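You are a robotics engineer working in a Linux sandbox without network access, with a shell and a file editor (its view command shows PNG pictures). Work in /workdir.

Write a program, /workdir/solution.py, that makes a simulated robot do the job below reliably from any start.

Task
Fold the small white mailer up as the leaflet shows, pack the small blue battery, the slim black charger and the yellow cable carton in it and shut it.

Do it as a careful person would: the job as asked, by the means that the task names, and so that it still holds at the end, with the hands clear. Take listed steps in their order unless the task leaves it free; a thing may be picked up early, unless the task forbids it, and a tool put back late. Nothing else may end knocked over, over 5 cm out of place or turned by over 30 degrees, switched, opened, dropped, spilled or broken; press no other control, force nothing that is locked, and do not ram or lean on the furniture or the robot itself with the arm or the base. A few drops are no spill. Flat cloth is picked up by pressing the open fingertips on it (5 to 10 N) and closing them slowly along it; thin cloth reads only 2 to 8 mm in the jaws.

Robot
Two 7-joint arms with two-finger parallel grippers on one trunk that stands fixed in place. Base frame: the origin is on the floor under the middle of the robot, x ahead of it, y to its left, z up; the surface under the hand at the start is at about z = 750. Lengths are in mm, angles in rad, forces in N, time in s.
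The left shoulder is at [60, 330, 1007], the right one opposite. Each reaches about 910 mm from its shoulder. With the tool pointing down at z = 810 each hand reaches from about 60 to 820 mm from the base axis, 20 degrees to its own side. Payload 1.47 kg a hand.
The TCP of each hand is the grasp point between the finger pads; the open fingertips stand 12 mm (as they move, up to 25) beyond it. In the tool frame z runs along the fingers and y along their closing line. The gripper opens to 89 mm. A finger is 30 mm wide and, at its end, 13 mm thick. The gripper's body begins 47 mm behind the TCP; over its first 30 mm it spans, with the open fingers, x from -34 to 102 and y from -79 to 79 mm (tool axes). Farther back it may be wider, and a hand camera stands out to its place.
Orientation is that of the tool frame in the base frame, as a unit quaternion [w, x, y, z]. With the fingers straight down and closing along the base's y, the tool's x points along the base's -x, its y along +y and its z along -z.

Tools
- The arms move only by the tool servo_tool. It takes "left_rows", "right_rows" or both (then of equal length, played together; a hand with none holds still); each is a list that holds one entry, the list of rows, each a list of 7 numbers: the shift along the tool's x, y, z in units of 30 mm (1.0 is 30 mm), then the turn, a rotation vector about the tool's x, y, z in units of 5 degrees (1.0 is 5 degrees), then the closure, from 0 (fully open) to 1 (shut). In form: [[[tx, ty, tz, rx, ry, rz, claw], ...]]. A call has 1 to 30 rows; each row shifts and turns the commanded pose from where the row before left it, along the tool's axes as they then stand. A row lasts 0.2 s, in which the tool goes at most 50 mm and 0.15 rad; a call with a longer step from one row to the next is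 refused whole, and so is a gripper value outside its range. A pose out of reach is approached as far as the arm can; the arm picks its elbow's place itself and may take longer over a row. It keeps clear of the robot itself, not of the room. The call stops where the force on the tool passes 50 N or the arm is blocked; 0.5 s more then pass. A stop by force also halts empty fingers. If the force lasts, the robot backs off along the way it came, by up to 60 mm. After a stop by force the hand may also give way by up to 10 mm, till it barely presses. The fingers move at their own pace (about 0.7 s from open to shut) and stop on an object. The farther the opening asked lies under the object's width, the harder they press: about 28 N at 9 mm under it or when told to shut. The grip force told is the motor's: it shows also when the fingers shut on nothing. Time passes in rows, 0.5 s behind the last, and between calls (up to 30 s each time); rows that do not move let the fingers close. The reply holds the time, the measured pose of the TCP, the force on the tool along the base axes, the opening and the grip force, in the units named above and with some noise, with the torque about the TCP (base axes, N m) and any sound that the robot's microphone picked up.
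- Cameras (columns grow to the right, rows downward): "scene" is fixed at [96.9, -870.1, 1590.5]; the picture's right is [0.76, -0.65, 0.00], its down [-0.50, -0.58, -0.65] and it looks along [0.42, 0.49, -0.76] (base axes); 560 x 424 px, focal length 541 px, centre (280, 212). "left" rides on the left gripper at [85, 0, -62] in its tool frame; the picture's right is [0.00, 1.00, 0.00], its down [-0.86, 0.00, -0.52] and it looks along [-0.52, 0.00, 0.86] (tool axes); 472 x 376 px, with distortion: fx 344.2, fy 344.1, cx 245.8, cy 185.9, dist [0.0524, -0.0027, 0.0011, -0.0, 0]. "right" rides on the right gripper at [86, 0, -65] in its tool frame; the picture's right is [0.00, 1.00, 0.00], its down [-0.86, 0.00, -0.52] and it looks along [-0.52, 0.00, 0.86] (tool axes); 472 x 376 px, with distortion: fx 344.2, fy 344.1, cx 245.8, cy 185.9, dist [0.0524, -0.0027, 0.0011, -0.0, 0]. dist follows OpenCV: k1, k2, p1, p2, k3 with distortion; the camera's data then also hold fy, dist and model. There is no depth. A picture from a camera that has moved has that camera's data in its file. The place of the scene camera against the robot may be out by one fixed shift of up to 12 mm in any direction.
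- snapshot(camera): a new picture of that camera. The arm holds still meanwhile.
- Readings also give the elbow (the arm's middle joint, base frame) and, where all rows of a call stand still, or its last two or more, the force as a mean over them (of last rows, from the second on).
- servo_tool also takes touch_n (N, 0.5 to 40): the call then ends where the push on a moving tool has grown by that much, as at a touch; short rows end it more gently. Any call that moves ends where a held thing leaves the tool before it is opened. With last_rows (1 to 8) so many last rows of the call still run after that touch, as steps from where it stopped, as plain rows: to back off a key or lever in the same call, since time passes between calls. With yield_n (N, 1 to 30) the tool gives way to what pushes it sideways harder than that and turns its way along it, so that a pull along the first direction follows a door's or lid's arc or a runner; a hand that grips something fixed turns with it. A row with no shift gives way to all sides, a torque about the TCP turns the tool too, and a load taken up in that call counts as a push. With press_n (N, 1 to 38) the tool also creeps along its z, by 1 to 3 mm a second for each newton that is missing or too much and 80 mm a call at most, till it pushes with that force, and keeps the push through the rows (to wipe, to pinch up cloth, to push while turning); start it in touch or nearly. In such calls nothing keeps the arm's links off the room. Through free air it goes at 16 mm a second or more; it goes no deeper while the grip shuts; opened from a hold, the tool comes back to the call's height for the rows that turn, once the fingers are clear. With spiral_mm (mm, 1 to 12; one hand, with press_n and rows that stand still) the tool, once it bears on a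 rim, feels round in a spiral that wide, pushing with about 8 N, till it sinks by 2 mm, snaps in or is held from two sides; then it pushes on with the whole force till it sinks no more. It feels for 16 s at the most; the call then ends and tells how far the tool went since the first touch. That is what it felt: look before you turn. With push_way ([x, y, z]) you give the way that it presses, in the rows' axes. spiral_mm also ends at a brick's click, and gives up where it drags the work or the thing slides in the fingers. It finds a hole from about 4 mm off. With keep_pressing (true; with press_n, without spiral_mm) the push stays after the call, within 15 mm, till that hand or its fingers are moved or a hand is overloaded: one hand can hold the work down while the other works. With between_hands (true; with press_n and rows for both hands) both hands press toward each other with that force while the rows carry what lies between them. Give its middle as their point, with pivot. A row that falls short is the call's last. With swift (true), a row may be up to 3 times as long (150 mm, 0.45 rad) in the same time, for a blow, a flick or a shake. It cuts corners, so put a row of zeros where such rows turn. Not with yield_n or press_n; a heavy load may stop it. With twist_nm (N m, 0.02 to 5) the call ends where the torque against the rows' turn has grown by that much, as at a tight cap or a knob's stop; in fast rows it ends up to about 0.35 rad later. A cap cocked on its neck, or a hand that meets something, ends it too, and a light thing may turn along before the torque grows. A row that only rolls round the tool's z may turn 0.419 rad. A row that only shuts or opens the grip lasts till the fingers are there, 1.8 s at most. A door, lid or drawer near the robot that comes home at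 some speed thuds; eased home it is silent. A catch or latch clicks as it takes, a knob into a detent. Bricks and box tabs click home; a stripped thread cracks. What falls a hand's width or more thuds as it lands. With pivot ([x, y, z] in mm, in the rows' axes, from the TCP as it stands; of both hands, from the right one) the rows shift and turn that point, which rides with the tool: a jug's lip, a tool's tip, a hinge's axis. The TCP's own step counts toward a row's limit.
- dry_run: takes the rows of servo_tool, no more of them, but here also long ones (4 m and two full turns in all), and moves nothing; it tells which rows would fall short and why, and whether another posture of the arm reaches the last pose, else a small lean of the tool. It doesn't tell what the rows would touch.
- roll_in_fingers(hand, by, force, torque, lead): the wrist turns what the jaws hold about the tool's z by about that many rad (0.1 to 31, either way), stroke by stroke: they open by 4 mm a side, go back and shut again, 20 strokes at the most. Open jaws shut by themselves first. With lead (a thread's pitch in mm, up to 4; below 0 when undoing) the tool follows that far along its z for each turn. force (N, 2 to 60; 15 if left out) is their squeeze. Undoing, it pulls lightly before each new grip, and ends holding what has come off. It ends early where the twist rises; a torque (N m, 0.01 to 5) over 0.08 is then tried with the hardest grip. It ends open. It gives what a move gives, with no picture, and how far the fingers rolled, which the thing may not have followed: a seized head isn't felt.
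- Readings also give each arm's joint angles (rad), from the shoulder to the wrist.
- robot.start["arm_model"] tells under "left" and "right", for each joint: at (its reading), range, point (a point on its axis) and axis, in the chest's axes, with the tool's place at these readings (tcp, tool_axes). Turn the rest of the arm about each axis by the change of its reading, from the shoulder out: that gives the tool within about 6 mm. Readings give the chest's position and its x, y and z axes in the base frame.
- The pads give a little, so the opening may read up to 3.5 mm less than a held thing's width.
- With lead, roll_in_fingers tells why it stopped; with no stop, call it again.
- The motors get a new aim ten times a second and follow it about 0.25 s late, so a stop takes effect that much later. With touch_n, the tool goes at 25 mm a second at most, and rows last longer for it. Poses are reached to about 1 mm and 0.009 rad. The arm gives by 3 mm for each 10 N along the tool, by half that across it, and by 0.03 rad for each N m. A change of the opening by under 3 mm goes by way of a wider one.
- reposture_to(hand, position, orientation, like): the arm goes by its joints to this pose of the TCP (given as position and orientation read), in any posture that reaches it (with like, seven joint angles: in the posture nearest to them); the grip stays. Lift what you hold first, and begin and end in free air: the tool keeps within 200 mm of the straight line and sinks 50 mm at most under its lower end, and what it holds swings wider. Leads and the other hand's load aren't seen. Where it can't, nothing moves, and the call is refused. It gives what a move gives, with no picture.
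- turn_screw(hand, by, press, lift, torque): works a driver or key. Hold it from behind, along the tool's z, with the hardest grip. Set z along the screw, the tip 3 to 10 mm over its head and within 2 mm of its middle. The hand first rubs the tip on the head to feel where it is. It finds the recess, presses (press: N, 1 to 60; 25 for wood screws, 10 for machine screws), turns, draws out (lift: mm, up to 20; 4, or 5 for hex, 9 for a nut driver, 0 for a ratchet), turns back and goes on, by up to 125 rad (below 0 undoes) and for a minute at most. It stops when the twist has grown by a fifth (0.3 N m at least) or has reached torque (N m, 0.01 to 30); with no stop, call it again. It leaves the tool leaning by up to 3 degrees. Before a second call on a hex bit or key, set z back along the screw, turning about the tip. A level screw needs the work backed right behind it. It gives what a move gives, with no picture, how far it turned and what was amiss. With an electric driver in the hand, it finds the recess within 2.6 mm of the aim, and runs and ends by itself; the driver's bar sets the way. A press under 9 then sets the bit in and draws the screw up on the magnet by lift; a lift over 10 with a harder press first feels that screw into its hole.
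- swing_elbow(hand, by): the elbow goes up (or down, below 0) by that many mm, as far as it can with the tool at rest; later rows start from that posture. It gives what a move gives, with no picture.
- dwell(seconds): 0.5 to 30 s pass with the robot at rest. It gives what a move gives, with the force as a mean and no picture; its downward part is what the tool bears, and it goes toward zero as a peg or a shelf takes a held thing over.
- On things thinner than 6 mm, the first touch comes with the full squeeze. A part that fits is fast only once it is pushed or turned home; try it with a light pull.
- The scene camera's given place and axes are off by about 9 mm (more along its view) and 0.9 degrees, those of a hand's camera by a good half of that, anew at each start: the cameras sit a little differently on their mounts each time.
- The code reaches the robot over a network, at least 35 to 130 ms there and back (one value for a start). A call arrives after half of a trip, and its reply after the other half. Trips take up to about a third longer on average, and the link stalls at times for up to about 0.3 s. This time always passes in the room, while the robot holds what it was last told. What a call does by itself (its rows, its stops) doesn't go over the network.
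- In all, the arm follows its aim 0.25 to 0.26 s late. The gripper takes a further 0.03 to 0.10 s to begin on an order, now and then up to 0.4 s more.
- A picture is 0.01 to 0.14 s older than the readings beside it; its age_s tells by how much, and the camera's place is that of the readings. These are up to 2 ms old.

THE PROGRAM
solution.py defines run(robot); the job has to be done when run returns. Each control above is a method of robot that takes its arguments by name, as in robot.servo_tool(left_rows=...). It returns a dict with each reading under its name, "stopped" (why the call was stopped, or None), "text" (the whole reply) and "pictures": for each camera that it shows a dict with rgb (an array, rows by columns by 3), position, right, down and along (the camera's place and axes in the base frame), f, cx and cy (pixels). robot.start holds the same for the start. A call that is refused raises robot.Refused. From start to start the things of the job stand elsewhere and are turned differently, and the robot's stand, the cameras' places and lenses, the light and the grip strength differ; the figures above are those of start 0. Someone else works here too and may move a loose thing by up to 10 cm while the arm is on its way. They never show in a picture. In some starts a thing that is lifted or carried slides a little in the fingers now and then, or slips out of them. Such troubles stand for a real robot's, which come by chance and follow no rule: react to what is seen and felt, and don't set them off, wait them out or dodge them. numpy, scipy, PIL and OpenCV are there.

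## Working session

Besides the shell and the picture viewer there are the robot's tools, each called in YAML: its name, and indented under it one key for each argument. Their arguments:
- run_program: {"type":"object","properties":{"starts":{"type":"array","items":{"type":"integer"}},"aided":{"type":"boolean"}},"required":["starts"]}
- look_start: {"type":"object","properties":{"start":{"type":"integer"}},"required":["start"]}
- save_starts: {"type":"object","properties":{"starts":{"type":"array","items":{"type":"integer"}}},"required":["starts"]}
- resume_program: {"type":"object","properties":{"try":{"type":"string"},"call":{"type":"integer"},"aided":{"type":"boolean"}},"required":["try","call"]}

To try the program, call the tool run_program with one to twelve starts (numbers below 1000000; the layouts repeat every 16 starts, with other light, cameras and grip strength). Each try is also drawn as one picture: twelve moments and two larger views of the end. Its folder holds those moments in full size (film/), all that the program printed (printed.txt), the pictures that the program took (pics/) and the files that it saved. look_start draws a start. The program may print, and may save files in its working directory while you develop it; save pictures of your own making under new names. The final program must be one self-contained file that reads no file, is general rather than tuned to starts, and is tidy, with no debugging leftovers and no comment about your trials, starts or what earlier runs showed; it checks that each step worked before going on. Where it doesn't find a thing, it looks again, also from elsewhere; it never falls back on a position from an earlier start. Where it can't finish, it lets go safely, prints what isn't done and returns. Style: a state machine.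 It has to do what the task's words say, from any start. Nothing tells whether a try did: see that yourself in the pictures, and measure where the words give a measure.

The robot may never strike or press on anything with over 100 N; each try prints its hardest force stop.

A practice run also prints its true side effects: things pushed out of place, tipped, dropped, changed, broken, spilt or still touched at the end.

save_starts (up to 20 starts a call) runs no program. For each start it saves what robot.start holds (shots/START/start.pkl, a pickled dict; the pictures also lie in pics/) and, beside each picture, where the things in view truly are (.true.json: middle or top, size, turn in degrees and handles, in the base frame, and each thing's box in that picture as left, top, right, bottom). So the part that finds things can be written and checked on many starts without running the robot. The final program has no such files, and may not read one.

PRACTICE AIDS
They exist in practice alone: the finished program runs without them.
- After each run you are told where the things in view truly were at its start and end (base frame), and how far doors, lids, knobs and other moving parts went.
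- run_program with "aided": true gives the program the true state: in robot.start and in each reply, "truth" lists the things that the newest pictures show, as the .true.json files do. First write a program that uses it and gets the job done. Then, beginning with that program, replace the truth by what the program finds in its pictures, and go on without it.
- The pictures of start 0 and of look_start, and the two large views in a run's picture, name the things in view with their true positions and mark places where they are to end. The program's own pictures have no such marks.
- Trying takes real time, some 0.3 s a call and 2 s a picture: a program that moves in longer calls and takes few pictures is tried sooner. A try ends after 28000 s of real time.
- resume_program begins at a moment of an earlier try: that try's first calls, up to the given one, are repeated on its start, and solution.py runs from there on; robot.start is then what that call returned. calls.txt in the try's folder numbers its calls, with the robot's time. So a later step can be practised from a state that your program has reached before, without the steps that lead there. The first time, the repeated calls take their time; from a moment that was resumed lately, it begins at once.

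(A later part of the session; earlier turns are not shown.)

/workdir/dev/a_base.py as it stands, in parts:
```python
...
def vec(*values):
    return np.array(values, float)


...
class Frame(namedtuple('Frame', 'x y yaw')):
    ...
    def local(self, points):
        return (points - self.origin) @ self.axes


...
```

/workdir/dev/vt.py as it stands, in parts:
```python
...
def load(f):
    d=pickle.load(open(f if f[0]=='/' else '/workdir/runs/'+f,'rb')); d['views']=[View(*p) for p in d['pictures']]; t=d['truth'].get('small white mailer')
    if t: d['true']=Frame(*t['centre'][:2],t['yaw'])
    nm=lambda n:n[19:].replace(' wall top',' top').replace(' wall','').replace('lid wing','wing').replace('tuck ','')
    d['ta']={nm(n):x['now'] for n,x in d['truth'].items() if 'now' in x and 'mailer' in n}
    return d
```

```bash
cd /workdir; ls dev; cat dev/build.sh dev/part.sh dev/mockall.sh; cat dev/vt.py dev/ve.py
```

```text
a_base.py
a_base_swing.py
b_eyes.py
build.sh
c_job.py
e1.py
e10.py
e11.py
e12.py
e13.py
e2.py
e20.py
e3.py
e4.py
e5.py
e6.py
e7.py
e8.py
e9.py
ed.py
fitik.py
fitk.py
geo.py
last.sh
lib0.py
lib1.py
mock.py
mockall.sh
mont.py
part.sh
r1.py
r2.py
s1.py
s1_flow3.py
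s1_flow6.py
t_j7.py
t_rp.py
ve.py
vis.py
vt.py
x1.py
#!/bin/bash
cd /workdir/dev; cat "$@" > /workdir/solution.py; python3 -m py_compile /workdir/solution.py
#!/bin/bash
# part.sh run_start "from step" "to step" [cols]
awk -v a="== $2" -v b="== $3" 'index($0,a)==1{p=1} p&&index($0,b)==1&&b!=a{exit} p' /workdir/runs/$1/log.txt | sed -E 's/ (l|r)(fe|be|ow)=(8[7-9]|9[0-2])\b//g; s/ t=[0-9]+//; s/ t0$//; s/([ (])-0([ )])/\10\2/g' | cut -c1-${4:-190}
#!/bin/bash
# usage: [STOP=..] mockall.sh starts...
cd /workdir; printf '%s\n' "$@" | xargs -P2 -I{} sh -c 'OMP_NUM_THREADS=1 OPENBLAS_NUM_THREADS=1 python3 dev/mock.py {} > /tmp/m{}.txt 2>&1'
for n in "$@"; do echo "--- $n"; grep -v "^The mailer" /tmp/m$n.txt | grep -vE "^[0-9]+ fold_front_wall (over|down) t[0-9]+ hh-?[0-9]+$|132 t[0-9]+ l:tf/body4$" | cut -c1-140; done
"""offline vision tests"""
import sys,os,glob,json,time,types; os.makedirs('/tmp/mock',exist_ok=True); os.chdir('/tmp/mock')
exec(open('/workdir/dev/a_base.py').read()+open('/workdir/dev/b_eyes.py').read())
def pic(f):
    c=json.load(open(f[:-4]+'.json')); c['rgb']=cv2.imread(f)[:,:,::-1].copy(); return c
def truth(i):
    T={}
    for f in glob.glob(f'/workdir/shots/{i%16}/pics/*.true.json'):
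        t=json.load(open(f)); T.update({x['name']:x for x in (t if isinstance(t,list) else t['things'])})
    return T
def V(e,f):
    h='left' if 'left' in os.path.basename(f) else 'right'; return View(h,pic(f),e.mount[h])
def overlay(v,place=None,angles={},seen=None,boxes=(),sc=1):
    im=cv2.resize(np.ascontiguousarray(v.picture['rgb'][:,:,::-1]),None,fx=sc,fy=sc,interpolation=cv2.INTER_CUBIC); P=lambda p:np.round(((v.project(p)+.5)*sc-.5)*8).astype('i4')
    if place:
        for o,n in folded(angles).values(): cv2.polylines(im,[P(place.world(o+n*1.4))],True,(0,0,255),1,shift=3)
    for t,pl in boxes:
        cv2.polylines(im,[P(pl.world(np.array([(x*t.width/2,y*t.length/2,t.height) for x,y in((-1,-1),(1,-1),(1,1),(-1,1))])))],True,(255,0,255),1,shift=3)
    if seen:
        for q in seen[2]: cv2.circle(im,tuple(np.round((q+.5)*sc-.5).astype(int)),1,(0,255,0),-1)
    return im
def show(ims,cols=3):
    ims=list(ims); ims+=[ims[0]*0]*(-len(ims)%cols); cv2.imwrite('/workdir/pics/a.png',np.vstack([np.hstack(ims[i:i+cols]) for i in range(0,len(ims),cols)]))
import pickle
def load(f):
    d=pickle.load(open(f if f[0]=='/' else '/workdir/runs/'+f,'rb')); d['views']=[View(*p) for p in d['pictures']]; t=d['truth'].get('small white mailer')
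    if t: d['true']=Frame(*t['centre'][:2],t['yaw'])
    nm=lambda n:n[19:].replace(' wall top',' top').replace(' wall','').replace('lid wing','wing').replace('tuck ','')
    d['ta']={nm(n):x['now'] for n,x in d['truth'].items() if 'now' in x and 'mailer' in n}
    return d
"""ve.py glob : errors of look fits"""
import sys; exec(open('/workdir/dev/vt.py').read())
from multiprocessing import Pool
def kind(d):
    a=d['angles']; v=d['views'][0]; eye=Frame(*d['frame']).local(v.eye)
    k='flat' if not a.get('front') else 'front' if not a.get('back') else 'tip' if a.get('tipped') else 'lid19' if a['back']<40 else 'walls' if not a.get('left outer') else 'side1' if not a.get('right outer') else 'box' if not a.get('left wing') else 'wing' if not a.get('flap') else 'flap' if a.get('lid',0)<80 else 'shut'
    return k+('' if k in('flat','front','tip','lid19') else '/front' if eye[1]<-90 else '/out' if abs(eye[0])>130 else '/top')
def one(f):
    d=load(f); e=Eyes(None); v=d['views'][0]; e.mount[v.hand]=v.mount; fr=Frame(*d['frame'])
    if 'true' not in d or norm(fr.origin-d['true'].origin)>12: return None
    pl,an,sh=e.fit([v],fr,d['angles']); t=d['true']
    return kind(d),f[14:],sh,*t.local(pl.origin)[:2],wrap(pl.yaw-t.yaw),len(e.last['miss']) if sh else 0
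if __name__=='__main__':
    cv2.setNumThreads(1); R=[r for r in Pool(2).map(one,sorted(glob.glob('/workdir/runs/'+sys.argv[1]+'/look_*.pkl'))) if r]
    for k in sorted({r[0] for r in R}):
        r=[x for x in R if x[0]==k]; a=np.array([x[2:] for x in r]); w=max(r,key=lambda x:np.hypot(x[3],x[4])+abs(x[5])); l=min(r,key=lambda x:x[2])
        print(f'{k:12}{len(r):3} share {a[:,0].mean():.2f} min {l[2]:.2f} {l[1][:-4]} n{a[:,4].mean():.0f} mean',a[:,1:4].mean(0).round(1),'rms',np.sqrt((a[:,1:4]**2).mean(0)).round(1),'worst',w[1][:-4],np.round(w[3:6],1))
```

```bash
cd /workdir && dev/part.sh 065_start7 "fold the left side" zzz | cut -c1-220
```

```text
== fold the left side cpu 23
[130] held l(-100 -4 190)F(0 -0 -1) r(47 -52 7)F(-1 1 14)w3.0 bw=66 fw=85 lfe=95 rfe=94 M(-5 -1 2) y0
   [131] look share 0.76 moved (-2.0 0.2 0.5) at [349.0, 90.0, 271.0] {'front': 86, 'back': 66, 'lid': 2, 'tipped': 0} err (2.9 0.9 0.4)
   [132] look share 0.76 moved (0.2 0.3 0.6) at [349.0, 90.0, 271.0] {'front': 86, 'back': 66, 'lid': 2, 'tipped': 0} err (3.1 1.0 0.4)
   stands out left front ear 714 2.0 652.0
  stands 0.0024776456
   stands out left back ear 1924 0.0 1924.0
  stands 0.0
[134] stood l(-170 90 105)F(0 1 0) r(49 -52 7)F(-1 1 14)w3.0 bw=89 fw=85 lfe=95 rfe=94 M(-3 -1 2) y0
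[135] aloft l(-254 -20 18)F(-1 -1 0) r(51 -52 16)F(0 1 0)w3.1 bw=88 fw=86 lfe=95 rfe=94 row=7 M(0 0 18) y0 t9
[137] lifted l(-195 -20 42)F(0 1 0) r(48 -52 7)F(0 -1 0)w3.1 bw=87 fw=86 lfe=95 liw=6 low=25 lwt=7 rfe=94 M(-3 0 2) y0
[139] raised l(-91 -20 95)F(-1 1 0) r(49 -52 7)F(0 2 13)w3.1 fw=85 lfe=95 liw=6 lwt=8 rfe=94 M(-3 0 1) y0
[140] turned l(-97 -12 99)F(0 0 0) r(49 -52 7)F(1 1 14)w3.0 fw=86 lfe=95 liw=6 lwt=7 rfe=94 M(-2 0 2) y0
[141] opened l(-77 -20 74)F(-1 1 2)w48.6 r(49 -52 7)F(0 1 14)w2.7 fw=85 lfe=95 liw=10 lwt=54 rfe=94 M(-2 0 2) y0
[142] over l(-66 -12 43)F(-4 -2 4)w49.3 r(49 -52 7)F(1 1 12)w2.7 bw=86 fw=85 lbe=98 lfe=96 liw=19 lwt=95 rfe=94 M(-2 0 1) y0
   ODD 143 ['stopped in row 6 (left hand): the held thing left the tool; the commanded pose is now the measured one'] 
   ODD 144 ['stopped in row 1 (left hand): the held thing left the tool; the commanded pose is now the measured one'] 
[144] low l(-71 -11 12)F(0 -2 2)w44.0 r(50 -53 7)F(2 -2 5)w2.7 bw=86 fw=86 liw=49 lwt=98 rfe=94 M(-1 0 2) y0
[145] squeezed l(-86 -12 10)F(-3 1 -1)w9.2 r(51 -53 7)F(3 -1 1)w2.7 bw=86 fw=85 liw=108 lwt=72 rfe=94 M(0 -0 2) y0
   ODD 148 ['heard: click'] 
[148] press l(-84 -7 67)F(0 0 1) r(50 -52 7)F(1 -1 0)w2.7 fw=85 liw=98 lwt=81 rfe=94 M(-1 0 2) y0
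[149] press l(-84 -7 66)F(0 -2 10) r(50 -52 7)F(0 0 0)w2.7 fw=85 liw=91 lwt=88 rfe=94 M(-1 0 2) y0
[150] press l(-83 -7 65)F(-1 -5 16) r(50 -52 7)F(0 0 -1)w2.7 fw=85 liw=85 lwt=94 rfe=94 M(-1 0 2) y0
== fold the right side cpu 26
[152] released r(50 -61 99)F(0 0 0)w42.0 fw=85 liw=85 lwt=94 rfe=94 M(-2 1 1) y0
   [158] look share 0.66 moved (-3.9 -1.6 -0.4) at [347.0, 93.0, 270.0] {'front': 86, 'back': 86, 'lid': 1, 'tipped': 0} err (-1.7 -2.2 -0.6)
[161] pinched l(-50 -52 9)F(0 -0 2)w2.7 bw=86 fw=86 liw=85 lwt=94 rfe=94 M(4 -1 2) y-0
[164] held l(-50 -52 9)F(0 2 10)w3.2 r(99 -4 189)F(0 -0 1) bw=86 fw=86 liw=85 lwt=94 rfe=94 M(4 -1 2) y-0
   [165] look share 0.74 moved (2.7 2.9 0.1) at [350.0, 90.0, 270.0] {'front': 86, 'back': 87, 'lid': 0, 'tipped': 0} err (-0.9 3.6 0.5)
   [166] look share 0.76 moved (0.3 2.4 0.2) at [349.0, 90.0, 271.0] {'front': 86, 'back': 87, 'lid': 0, 'tipped': 0} err (-0.6 3.2 0.6)
   stands out right front ear 823 823.0 0.0
  stands 0.9320498
   stands out right back ear 736 2.0 721.0
  stands 0.0027579057
[167] aloft l(-54 -52 15)F(0 1 0)w2.7 r(254 -18 18)F(0 -1 0) bw=86 fw=86 liw=85 lwt=94 rfe=94 M(0 0 17) y-0 t10
[169] lifted l(-52 -51 9)F(-1 1 3)w2.7 r(196 -20 43)F(0 0 -1) bw=86 fw=86 liw=85 lwt=94 rfe=94 riw=6 row=24 rwt=7 M(1 0 2) y1
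[171] raised l(-53 -52 8)F(1 1 8)w2.7 r(90 -19 96)F(1 0 0) fw=86 liw=85 lwt=94 rfe=94 riw=6 rwt=6 M(0 -1 2) y1
[172] turned l(-53 -53 8)F(0 1 8)w3.0 r(97 -11 99)F(1 1 0) fw=86 liw=85 lwt=94 rfe=94 riw=4 rwt=5 M(0 -1 2) y-0
[173] opened l(-53 -52 8)F(0 0 9)w2.7 r(78 -19 74)F(0 1 2)w48.1 fw=86 liw=85 lwt=94 rfe=94 riw=10 rwt=52 M(-1 -1 2) y1
[174] over l(-53 -52 8)F(0 0 9)w2.7 r(66 -12 42)F(-1 0 1)w48.1 fw=86 liw=85 lwt=94 rfe=93 riw=19 rwt=97 M(-1 -1 1) y1
[175] low l(-53 -52 8)F(0 1 9)w2.7 r(71 -11 9)F(0 0 4)w41.5 fw=86 liw=85 lwt=94 riw=54 rwt=98 M(-1 -1 1) y1
[176] squeezed l(-52 -52 8)F(1 0 8)w3.3 r(85 -12 9)F(-2 -1 -4)w9.1 fw=86 liw=85 lwt=94 riw=109 rwt=71 M(0 0 2) y1
   ODD 179 ['heard: click'] 
[179] press l(-53 -52 7)F(2 1 8)w3.3 r(84 -7 67)F(0 0 3) fw=86 liw=85 lwt=94 riw=98 rwt=82 M(0 -1 1) y-0
[180] press l(-53 -52 7)F(1 1 8)w3.3 r(84 -7 66)F(-1 -2 9) fw=86 liw=85 lwt=94 riw=94 rwt=86 M(0 -1 1) y-0
[181] press l(-53 -52 7)F(1 1 7)w3.3 r(83 -7 65)F(3 -5 16) fw=86 liw=85 lwt=94 riw=85 rwt=94 M(0 -1 1) y-0
== pack the charger cpu 31
[183] released l(-50 -61 99)F(0 -1 0)w41.9 fw=86 liw=85 lwt=94 riw=85 rwt=94 M(3 -3 1) y-0
   [191] saw small blue battery 0.87 [525.0, 340.0, 60.0] err 0 -2 0
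   [191] saw slim black charger 0.82 [623.0, -92.0, 52.0] err 2 0 2
   [191] saw yellow cable carton 0.88 [523.0, -170.0, 10.0] err 3 -1 -2
drag slim black charger [623. -92.  52.] [600. -53.  52.] 12.75 [8, 10]
   [195] saw slim black charger 0.37 [625.0, -95.0, 42.0] err 4 -3 -9
   CHEAT
[200] dragged r(154 262 24)F(1 0 7) bw=86 M(3 -3 1) y-0
grasp slim black charger 22 141
   [203] saw slim black charger 0.81 [600.0, -54.0, 48.0] err 1 1 -4
[206] gripped r(145 251 6)F(0 0 0)w35.9 bw=86 lwt=94 riw=85 rwt=94 M(3 -3 1) y-0
   [209] look share 0.78 moved (2.1 -3.0 0.5) at [344.0, 87.0, 271.0] {'front': 86, 'back': 86, 'lid': 1, 'tipped': 0} err (-0.8 0.4 0.9)
[211] down r(-17 2 7)F(-1 0 -1)w35.9 bw=86 fw=86 liw=85 lwt=94 riw=85 M(1 0 1) y-1
   [214] look share 0.75 moved (0.4 -0.0 -0.1) at [344.0, 86.0, 271.0] {'front': 86, 'back': 86, 'lid': 1, 'tipped': 0} err (-0.3 0.4 0.8)
   [214] saw slim black charger 0.89 [344.0, 140.0, 90.0] err 0 2 -1
packed [-53.   1.  -1.]
== pack the cable carton cpu 42
drag yellow cable carton [ 523. -170.   10.] [ 531. -125.   10.] 11.32908722138734 [20, 41]
   [217] saw yellow cable carton 0.20 [545.0, -185.0, 98.0] err 25 -16 84
   CHEAT
[222] dragged r(230 184 22)F(2 -2 10) bw=86 lwt=94 riw=85 rwt=94 M(0 0 1) y-1
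grasp yellow cable carton 47 103
   [225] saw yellow cable carton 0.06 [551.0, -145.0, 142.0] err 22 -17 -50
   CHEAT
[228] gripped r(218 181 6)F(0 0 0)w39.8 bw=86 lwt=94 riw=85 rwt=94 M(0 0 1) y-1
   [231] look share 0.73 moved (-0.6 0.5 0.0) at [345.0, 87.0, 271.0] {'front': 86, 'back': 86, 'lid': 1, 'tipped': 0} err (-1.0 0.8 0.8)
[233] down r(14 3 9)F(1 -1 -1)w39.8 bw=86 fw=86 liw=85 riw=85 rwt=94 M(1 -1 1) y-1
   [236] look share 0.74 moved (1.8 -1.5 0.0) at [343.0, 85.0, 271.0] {'front': 86, 'back': 86, 'lid': 1, 'tipped': 0} err (0.9 -0.7 0.9)
   [236] saw yellow cable carton 0.88 [349.0, 37.0, 93.0] err 1 -1 2
packed [48.  5.  2.]
== pack the battery cpu 49
grasp small blue battery 39 150
   [241] saw small blue battery 0.75 [524.0, 342.0, 60.0] err -1 0 0
[244] gripped l(-253 184 8)F(0 0 -2)w54.9 liw=85 lwt=94 rwt=94 M(-1 1 1) y-1
   [247] look share 0.82 moved (0.6 -0.1 -0.0) at [343.0, 84.0, 271.0] {'front': 86, 'back': 86, 'lid': 1, 'tipped': 0} err (1.5 -0.8 0.9)
[249] down l(-3 3 23)F(-1 0 -1)w54.9 bw=86 fw=86 liw=85 lwt=94 riw=85 rwt=94 M(-2 1 1) y-1
   [252] look share 0.86 moved (-0.5 -0.6 0.0) at [343.0, 85.0, 271.0] {'front': 86, 'back': 86, 'lid': 1, 'tipped': 0} err (1.1 -1.4 0.9)
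   [252] saw small blue battery 0.96 [345.0, 87.0, 92.0] err -2 -1 0
packed [-3.  3.  1.]
== fold the left wing cpu 52
   [258] look share 0.50 moved (1.5 0.8 1.5) at [343.0, 83.0, 272.0] {'front': 86, 'back': 86, 'lid': 1, 'tipped': 0} err (2.6 -0.6 2.3)
   CHEAT
[261] pinched r(40 -54 30)F(0 -1 1)w2.8 bw=86 fw=85 liw=85 lwt=94 riw=86 rwt=94 M(0 0 2) y0
[264] held l(-100 -4 190)F(0 0 0) r(40 -54 30)F(-2 1 10)w2.8 bw=86 fw=85 liw=85 riw=86 rwt=94 M(1 0 2) y0
   [265] look share 0.60 moved (1.6 -1.6 -0.8) at [343.0, 84.0, 269.0] {'front': 85, 'back': 86, 'lid': 1, 'tipped': 0} err (0.6 -1.3 -0.8)
[267] round l(-42 52 100)F(-1 -4 0) r(40 -54 29)F(-2 1 8)w3.3 fw=85 liw=85 llw=172 lwt=94 l=-7 riw=86 rwt=94 M(1 2 1) y-1
[268] rest l(-138 17 100)F(0 1 0) r(40 -54 29)F(-1 2 10)w3.3 fw=85 liw=86 llw=89 lwt=94 riw=86 rwt=94 M(1 1 2) y-1
[268] wing l(-138 17 100)F(0 1 0) r(40 -54 29)F(-1 2 10)w3.3 fw=85 liw=86 llw=89 lwt=94 riw=86 rwt=94 M(1 1 2) y-1
   [270] look share 0.77 moved (2.2 1.1 -1.1) at [345.0, 82.0, 269.0] {'front': 86, 'back': 87, 'lid': -1, 'tipped': 0} err (0.9 0.3 -0.1)
   stands out left wing 2484 0.0 2484.0
  stands 0.0
== fold the right wing cpu 56
[271] released r(41 -62 99)F(0 0 -1)w41.5 fw=85 llw=89 lwt=94 riw=86 rwt=94 M(1 -1 1) y0
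   [274] look share 0.76 moved (1.1 -6.8 -0.8) at [338.0, 79.0, 269.0] {'front': 86, 'back': 88, 'lid': -7, 'tipped': 0} err (0.5 -6.3 -0.8)
   CHEAT
[277] pinched l(-40 -54 30)F(0 -1 0)w3.0 bw=84 fw=85 liw=86 llw=89 lwt=94 riw=86 rwt=94 M(1 0 2) y0
[280] held l(-40 -54 30)F(0 2 13)w3.0 r(99 -4 190)F(0 0 0) bw=85 fw=85 liw=86 llw=89 lwt=94 riw=86 M(1 0 2) y0
   [281] look share 0.44 moved (2.2 -0.3 1.5) at [344.0, 78.0, 271.0] {'front': 85, 'back': 85, 'lid': -1, 'tipped': 0} err (1.2 0.1 1.5)
   CHEAT
[285] round l(-41 -54 30)F(-1 4 12)w3.2 r(43 52 99)F(2 -4 0) fw=84 liw=86 lwt=94 l=-7 riw=86 rlw=172 rwt=94 M(-2 2 1) y1
[286] rest l(-41 -54 30)F(-1 0 13)w3.2 r(137 17 100)F(2 0 0) fw=84 liw=86 lwt=93 riw=86 rlw=89 rwt=93 M(-1 1 2) y1
[286] wing l(-41 -54 30)F(-1 0 13)w3.2 r(137 17 100)F(2 0 0) fw=84 liw=86 lwt=93 riw=86 rlw=89 rwt=93 M(-1 1 2) y1
   [288] look share 0.00 moved (0.0 0.0 0.0) at [344.0, 79.0, 270.0] {'front': 85, 'back': 85, 'lid': -1, 'tipped': 0} err (1.0 -0.6 0.0)
   CHEAT
   stands out right wing 2839 5.0 2817.0
  stands 0.0017386297
== fold the flap cpu 61
[291] held l(-40 -54 30)F(0 2 13)w3.2 r(100 -4 191)F(0 -0 -1) bw=84 fw=84 liw=86 llw=89 lwt=93 riw=86 rlw=89 M(0 1 2) y0
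   [292] look share 0.00 moved (0.0 0.0 0.0) at [344.0, 80.0, 270.0] {'front': 85, 'back': 84, 'lid': -7, 'tipped': 0} err (-0.3 -0.6 0.0)
   CHEAT
[296] leaning l(-40 -54 30)F(1 2 11)w3.2 r(84 0 81)F(-2 1 21) fw=84 liw=86 lwt=93 riw=86 rlw=89 rwt=93 M(0 0 1) y0
[297] released l(-40 -61 100)F(1 0 0)w41.9 fw=84 liw=86 llw=89 lwt=93 riw=86 rlw=89 rwt=93 M(0 0 1) y0
[300] pinched l(-47 56 197)F(-1 1 1)w2.7 r(84 0 81)F(0 1 21) bw=85 fw=84 llw=89 l=6 riw=86 rlw=89 rwt=93 M(0 0 2) y0
[301] flap l(-46 21 164)F(-3 -2 1)w3.2 r(84 0 80)F(0 1 21) fw=84 llw=89 lwt=93 l=7 riw=86 rlw=89 rwt=93 tf=89 M(1 1 2) y0
[302] let go l(-110 31 187)F(0 1 -1)w23.9 r(84 0 81)F(0 2 21) bw=85 fw=84 llw=89 lwt=93 riw=86 rlw=89 rwt=93 M(1 1 1) y0
== shut the lid cpu 62
[303] above l(8 55 188)F(-1 0 0)w56.3 r(84 0 81)F(0 1 21) bw=85 fw=84 llw=89 l=2 riw=86 rlw=89 rwt=93 tf=45 M(1 1 1) y0
[304] under l(5 4 123)F(1 3 0)w44.6 r(84 0 81)F(-1 1 21) bw=91 llw=89 lwt=93 l=22 riw=86 rlw=89 rwt=93 tf=114 M(1 1 1) y0
[305] steered l(5 -22 82)F(0 1 2)w44.6 r(84 0 81)F(-1 0 22) fw=84 llw=89 lwt=93 l=60 riw=86 rlw=89 rwt=93 tf=114 M(1 1 1) y0
[306] on top l(6 -7 84)F(0 -1 4) r(84 0 81)F(-1 0 20) bw=91 fw=84 llw=89 l=72 riw=86 rlw=89 rwt=93 tf=100 M(1 1 1) y0
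[307] lid 78 l(6 -16 80)F(0 1 2) r(84 0 81)F(-1 2 21) bw=91 fw=84 llw=89 l=77 riw=86 rlw=89 rwt=93 tf=98 M(1 0 1) y0
[308] lid 84 l(5 -18 73)F(0 0 1) r(84 0 81)F(-2 0 21) bw=91 fw=84 lwt=93 l=83 riw=86 rlw=89 rwt=93 tf=95 M(1 0 1) y0
[309] lid 88 l(6 -19 68)F(0 2 3) r(84 0 81)F(-2 1 21) bw=91 fw=84 lwt=93 l=87 riw=86 rlw=89 rwt=93 tf=92 M(1 0 1) y0
[310] lid 92 l(6 -18 63)F(0 1 2) r(84 0 81)F(-2 1 20) bw=91 fw=84 lwt=93 l=91 riw=86 rlw=89 rwt=93 tf=88 M(1 0 1) y0
[311] lid 95 l(6 -18 62)F(-1 0 9) r(84 0 81)F(0 1 20) bw=91 fw=84 lwt=93 l=92 riw=86 rlw=89 rwt=93 tf=88 M(1 0 1) y0
[312] lid 98 l(6 -17 62)F(-7 -3 20) r(84 0 81)F(-2 1 20) bw=90 fw=84 lwt=93 l=92 riw=86 rlw=89 rwt=93 tf=87 M(1 0 1) y0
[314] free l(5 -18 124)F(0 0 -0) r(148 -3 142)F(1 0 0) bw=90 fw=84 llw=89 lwt=93 l=92 riw=86 rlw=89 rwt=93 tf=87 M(3 -1 1) y-1
   [317] look share 0.68 moved (4.2 1.6 -0.6) at [346.0, 76.0, 269.0] {'front': 86, 'back': 92, 'lid': 90, 'tipped': 0} err (1.0 2.8 0.4)
[317] end l(-12 6 250)F(-1 0 0) r(215 1 180)F(0 1 0) bw=90 liw=86 llw=89 lwt=93 l=92 riw=86 rlw=89 rwt=93 M(-1 -3 1) y-0
```

```bash
cd /workdir && dev/part.sh 065_start14 "fold the right side" zzz | grep -vE "stands|look share" | sed -n 4,32p | cut -c1-170; echo; dev/part.sh 065_start1 "fold the left side" zzz | grep -vE "stands|look share" | sed -n 5,24p | cut -c1-170
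```

```text
[166] held l(-49 -52 8)F(-1 -2 15)w3.0 r(100 -4 191)F(1 0 0) bw=85 fw=86 liw=96 lwt=84 rfe=93 M(0 -1 2) y0
[169] aloft l(-52 -54 15)F(0 0 0)w3.0 r(253 -19 16)F(0 0 0) bw=85 fw=86 liw=96 lwt=84 rfe=93 M(-3 -1 17) y0 t10
[171] lifted l(-48 -52 8)F(0 -1 2)w3.0 r(195 -20 43)F(0 0 -1) bw=85 fw=86 liw=96 lwt=84 rfe=93 riw=6 row=24 rwt=7 M(0 -1 2) y0
[173] raised l(-50 -52 8)F(1 -1 10)w3.0 r(90 -20 95)F(0 -1 0) fw=85 liw=96 lwt=84 rfe=93 riw=5 rwt=6 M(-1 -1 2) y0
[174] turned l(-50 -53 8)F(-1 2 11)w3.0 r(98 -12 99)F(1 0 0) fw=85 liw=96 lwt=84 rfe=93 riw=4 rwt=4 M(-1 -1 2) y0
[175] opened l(-51 -53 7)F(0 -1 13)w3.0 r(77 -20 74)F(0 0 1)w48.4 fw=85 liw=96 lwt=84 rfe=93 riw=10 rwt=51 M(-2 -1 1) y0
[176] over l(-51 -53 7)F(-2 0 14)w3.0 r(67 -11 43)F(0 1 2)w48.4 fw=85 liw=96 lwt=84 rfe=94 riw=21 rwt=95 M(-2 -1 1) y0
[177] low l(-51 -53 7)F(-2 0 14)w3.0 r(71 -11 9)F(0 -1 2)w40.9 fw=85 liw=96 lwt=84 riw=57 rwt=96 M(-2 -1 1) y0
[178] squeezed l(-49 -53 7)F(2 0 10)w3.2 r(85 -12 10)F(-4 0 -3)w9.3 fw=85 liw=96 lwt=84 riw=109 rwt=71 M(0 -2 2) y0
[181] press l(-50 -53 7)F(1 0 10)w2.9 r(85 -9 67)F(1 -1 6) fw=85 liw=96 lwt=84 riw=109 rwt=70 M(-1 -2 1) y0
[182] press l(-50 -53 7)F(1 0 10)w2.9 r(84 -9 67)F(2 -7 13) fw=85 liw=96 lwt=84 riw=109 rwt=70 M(-1 -2 1) y0
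TROUBLE the tab did not click
[183] trouble l(-50 -53 7)F(1 0 11)w2.9 r(86 -10 132)F(0 0 0) bw=85 fw=85 liw=96 lwt=84 rwt=70 M(-1 -2 2) y0
[184] released l(-50 -61 99)F(1 0 0)w41.7 fw=86 liw=96 lwt=84 riw=109 rwt=70 M(-2 0 1) y0
== fold the right side cpu 27
   CHEAT
[194] pinched l(-51 -51 8)F(0 -0 3)w3.0 bw=85 fw=86 liw=96 lwt=84 riw=109 M(1 0 2) y0
[197] held l(-50 -52 8)F(-1 -1 14)w3.0 r(101 -4 191)F(0 0 0) bw=85 fw=86 liw=96 lwt=84 riw=108 M(1 -1 2) y0
   CHEAT
   CHEAT
[200] aloft l(-53 -53 16)F(-1 0 -1)w3.0 r(251 -20 18)F(0 0 -0) bw=85 fw=86 liw=96 lwt=84 riw=108 M(-1 -1 18) y0 t10
[202] lifted l(-50 -52 9)F(0 -1 0)w3.0 r(195 -19 42)F(1 -1 0) bw=85 fw=86 liw=96 lwt=84 riw=108 rwt=70 M(1 -1 3) y0
[204] raised l(-52 -52 8)F(3 1 10)w3.3 r(91 -19 93)F(0 -1 0) fw=86 liw=96 lwt=84 riw=107 rwt=70 M(-1 -1 2) y0
[205] turned l(-52 -52 8)F(1 1 11)w3.3 r(97 -11 99)F(0 -1 0) fw=85 liw=96 lwt=84 riw=107 rwt=70 M(-1 -1 2) y0
[206] opened l(-52 -52 8)F(0 0 11)w3.3 r(78 -19 74)F(0 1 0)w48.6 fw=85 liw=96 lwt=84 riw=107 rwt=70 M(-1 -1 2) y0
[207] over l(-52 -53 8)F(2 1 8)w2.9 r(66 -12 41)F(0 0 0)w48.6 fw=85 liw=96 lwt=84 riw=107 rwt=70 M(-1 -1 2) y0
[208] low l(-53 -53 8)F(2 2 9)w2.9 r(69 -11 10)F(1 0 0)w41.1 fw=85 liw=96 lwt=84 riw=107 rwt=70 M(-2 -1 2) y0
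[209] squeezed l(-51 -53 8)F(0 -1 12)w3.1 r(85 -12 11)F(-1 0 -1)w9.3 fw=85 liw=96 lwt=84 riw=110 rwt=70 M(0 -1 3) y0 t1
[212] press l(-53 -53 7)F(-1 0 11)w2.6 r(84 -8 67)F(0 0 1) fw=85 liw=96 lwt=84 riw=109 rwt=70 M(-2 -1 1) y0

[141] lifted l(-195 -20 42)F(0 1 0) r(49 -53 6)F(1 -1 3)w2.6 bw=88 fw=86 lfe=93 liw=6 low=24 lwt=7 rfe=94 M(-1 -1 2) y0
[143] raised l(-91 -19 95)F(-1 1 1) r(48 -52 6)F(-1 2 12)w2.6 fw=86 lfe=93 liw=6 lwt=7 rfe=94 M(-1 0 2) y0
[144] turned l(-97 -12 99)F(-1 0 0) r(48 -52 6)F(-1 1 12)w3.3 fw=86 lfe=93 liw=5 lwt=6 rfe=94 M(-1 0 2) y0 t1
[145] opened l(-78 -18 74)F(0 0 2)w48.2 r(49 -52 6)F(1 1 13)w3.0 fw=86 lfe=93 liw=11 lwt=53 rfe=94 M(-1 0 2) y0
[146] over l(-67 -13 42)F(-1 0 2)w48.2 r(49 -52 6)F(-1 1 12)w3.0 bw=88 fw=86 lfe=93 liw=18 lwt=97 rfe=94 M(-1 0 1) y0
[147] low l(-70 -13 8)F(-2 -1 -1)w41.7 r(49 -52 5)F(0 0 12)w3.0 bw=88 fw=86 liw=52 lwt=97 rfe=94 M(0 -0 2) y0
[148] squeezed l(-86 -12 10)F(-2 -2 -7)w9.6 r(49 -52 6)F(2 0 13)w3.1 bw=87 fw=89 liw=120 lwt=60 rfe=94 M(0 1 7) y0 t4
[151] press l(-84 -8 67)F(0 0 1) r(49 -52 5)F(0 1 12)w3.3 fw=86 liw=65 low=52 lwt=54 rfe=94 M(-1 0 1) y0
[152] press l(-83 -8 66)F(0 0 8) r(49 -52 5)F(-1 0 11)w3.3 fw=86 liw=65 low=53 lwt=53 rfe=94 M(-1 0 1) y0
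[153] press l(-83 -8 66)F(-2 -5 16) r(49 -52 5)F(-1 2 10)w3.3 fw=86 liw=69 low=53 lwt=50 rfe=94 M(-1 0 1) y0
TROUBLE the tab did not click
[154] trouble l(-84 -9 127)F(1 0 1) r(49 -52 5)F(-1 1 11)w3.3 bw=87 fw=86 liw=66 lwt=50 rfe=94 M(-1 0 2) y0
[155] released r(51 -62 98)F(0 0 -0)w41.9 fw=79 liw=66 low=52 lwt=50 rfe=94 M(0 -1 1) y0
== fold the left side cpu 24
[163] pinched r(49 -53 7)F(0 0 0)w2.8 bw=86 fw=86 rfe=94 M(-2 -1 2) y-0
[166] held l(-99 -5 191)F(0 0 0) r(49 -52 7)F(2 1 14)w3.0 bw=86 fw=85 liw=66 rfe=94 M(-1 -1 2) y-0
   CHEAT
   CHEAT
   POSTURE [   1.    2.    0.  152.  102.   61. -152.] [  19.    2.  -18.  152.  102.   61. -152.]
[171] stood l(-170 89 106)F(0 0 0) r(51 -52 7)F(0 0 12)w3.4 bw=91 fw=85 liw=66 lwt=50 rfe=94 M(0 -1 2) y-0
```

```bash
cd /workdir && ls runs/065_start14/*.pkl | tr '\n' ' ' && cat > /tmp/q.py <<'E'
exec(open('/workdir/dev/vt.py').read())
import sys
for f in sys.argv[1:]:
    d=load(f); fr=d['true']; print(f)
    for n,t in d['truth'].items():
        if 'mailer' in n and ('right' in n or 'left' in n) and 'ear' not in n and 'wing' not in n:
            print('  ',n[19:], {k:(np.round(fr.local(vec(*v)),1).tolist() if k in('centre','top') else v) for k,v in t.items() if k not in('name','box','handles','kind','axis','range')})
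E
python3 /tmp/q.py 065_start14/look_198.pkl | cut -c1-260
```

```text
runs/065_start14/look_011.pkl runs/065_start14/look_017.pkl runs/065_start14/look_037.pkl runs/065_start14/look_058.pkl runs/065_start14/look_064.pkl runs/065_start14/look_084.pkl runs/065_start14/look_091.pkl runs/065_start14/look_112.pkl runs/065_start14/look_119.pkl runs/065_start14/look_134.pkl runs/065_start14/look_135.pkl runs/065_start14/look_160.pkl runs/065_start14/look_167.pkl runs/065_start14/look_168.pkl runs/065_start14/look_191.pkl runs/065_start14/look_198.pkl runs/065_start14/look_199.pkl runs/065_start14/look_221.pkl runs/065_start14/look_228.pkl runs/065_start14/look_229.pkl runs/065_start14/survey_008.pkl 065_start14/look_198.pkl
   left outer wall {'centre': [-89.1, 0.1, 33.0], 'moves': 'turns', 'pivot': [344.0, 45.0, 751.0], 'now': 89.5, 'shut_open': [90.0, 0.0]}
   left wall top {'centre': [-85.0, 1.0, 65.0], 'moves': 'turns', 'pivot': [344.0, 46.0, 814.0], 'now': 83.5, 'shut_open': [90.0, 0.0]}
   left inner wall {'centre': [-82.0, 0.9, 35.0], 'moves': 'turns', 'pivot': [345.0, 39.0, 815.0], 'now': 95.8, 'shut_open': [90.0, 0.0]}
   right wall top {'centre': [85.1, 0.0, 66.0], 'moves': 'turns', 'pivot': [350.0, -131.0, 815.0], 'now': 69.6, 'shut_open': [90.0, 0.0]}
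   right inner wall {'centre': [81.1, 0.2, 36.0], 'moves': 'turns', 'pivot': [350.0, -125.0, 817.0], 'now': 108.3, 'shut_open': [90.0, 0.0]}
   right outer wall {'centre': [88.1, -0.1, 33.0], 'moves': 'turns', 'pivot': [350.0, -131.0, 751.0], 'now': 89.8, 'shut_open': [90.0, 0.0]}
```

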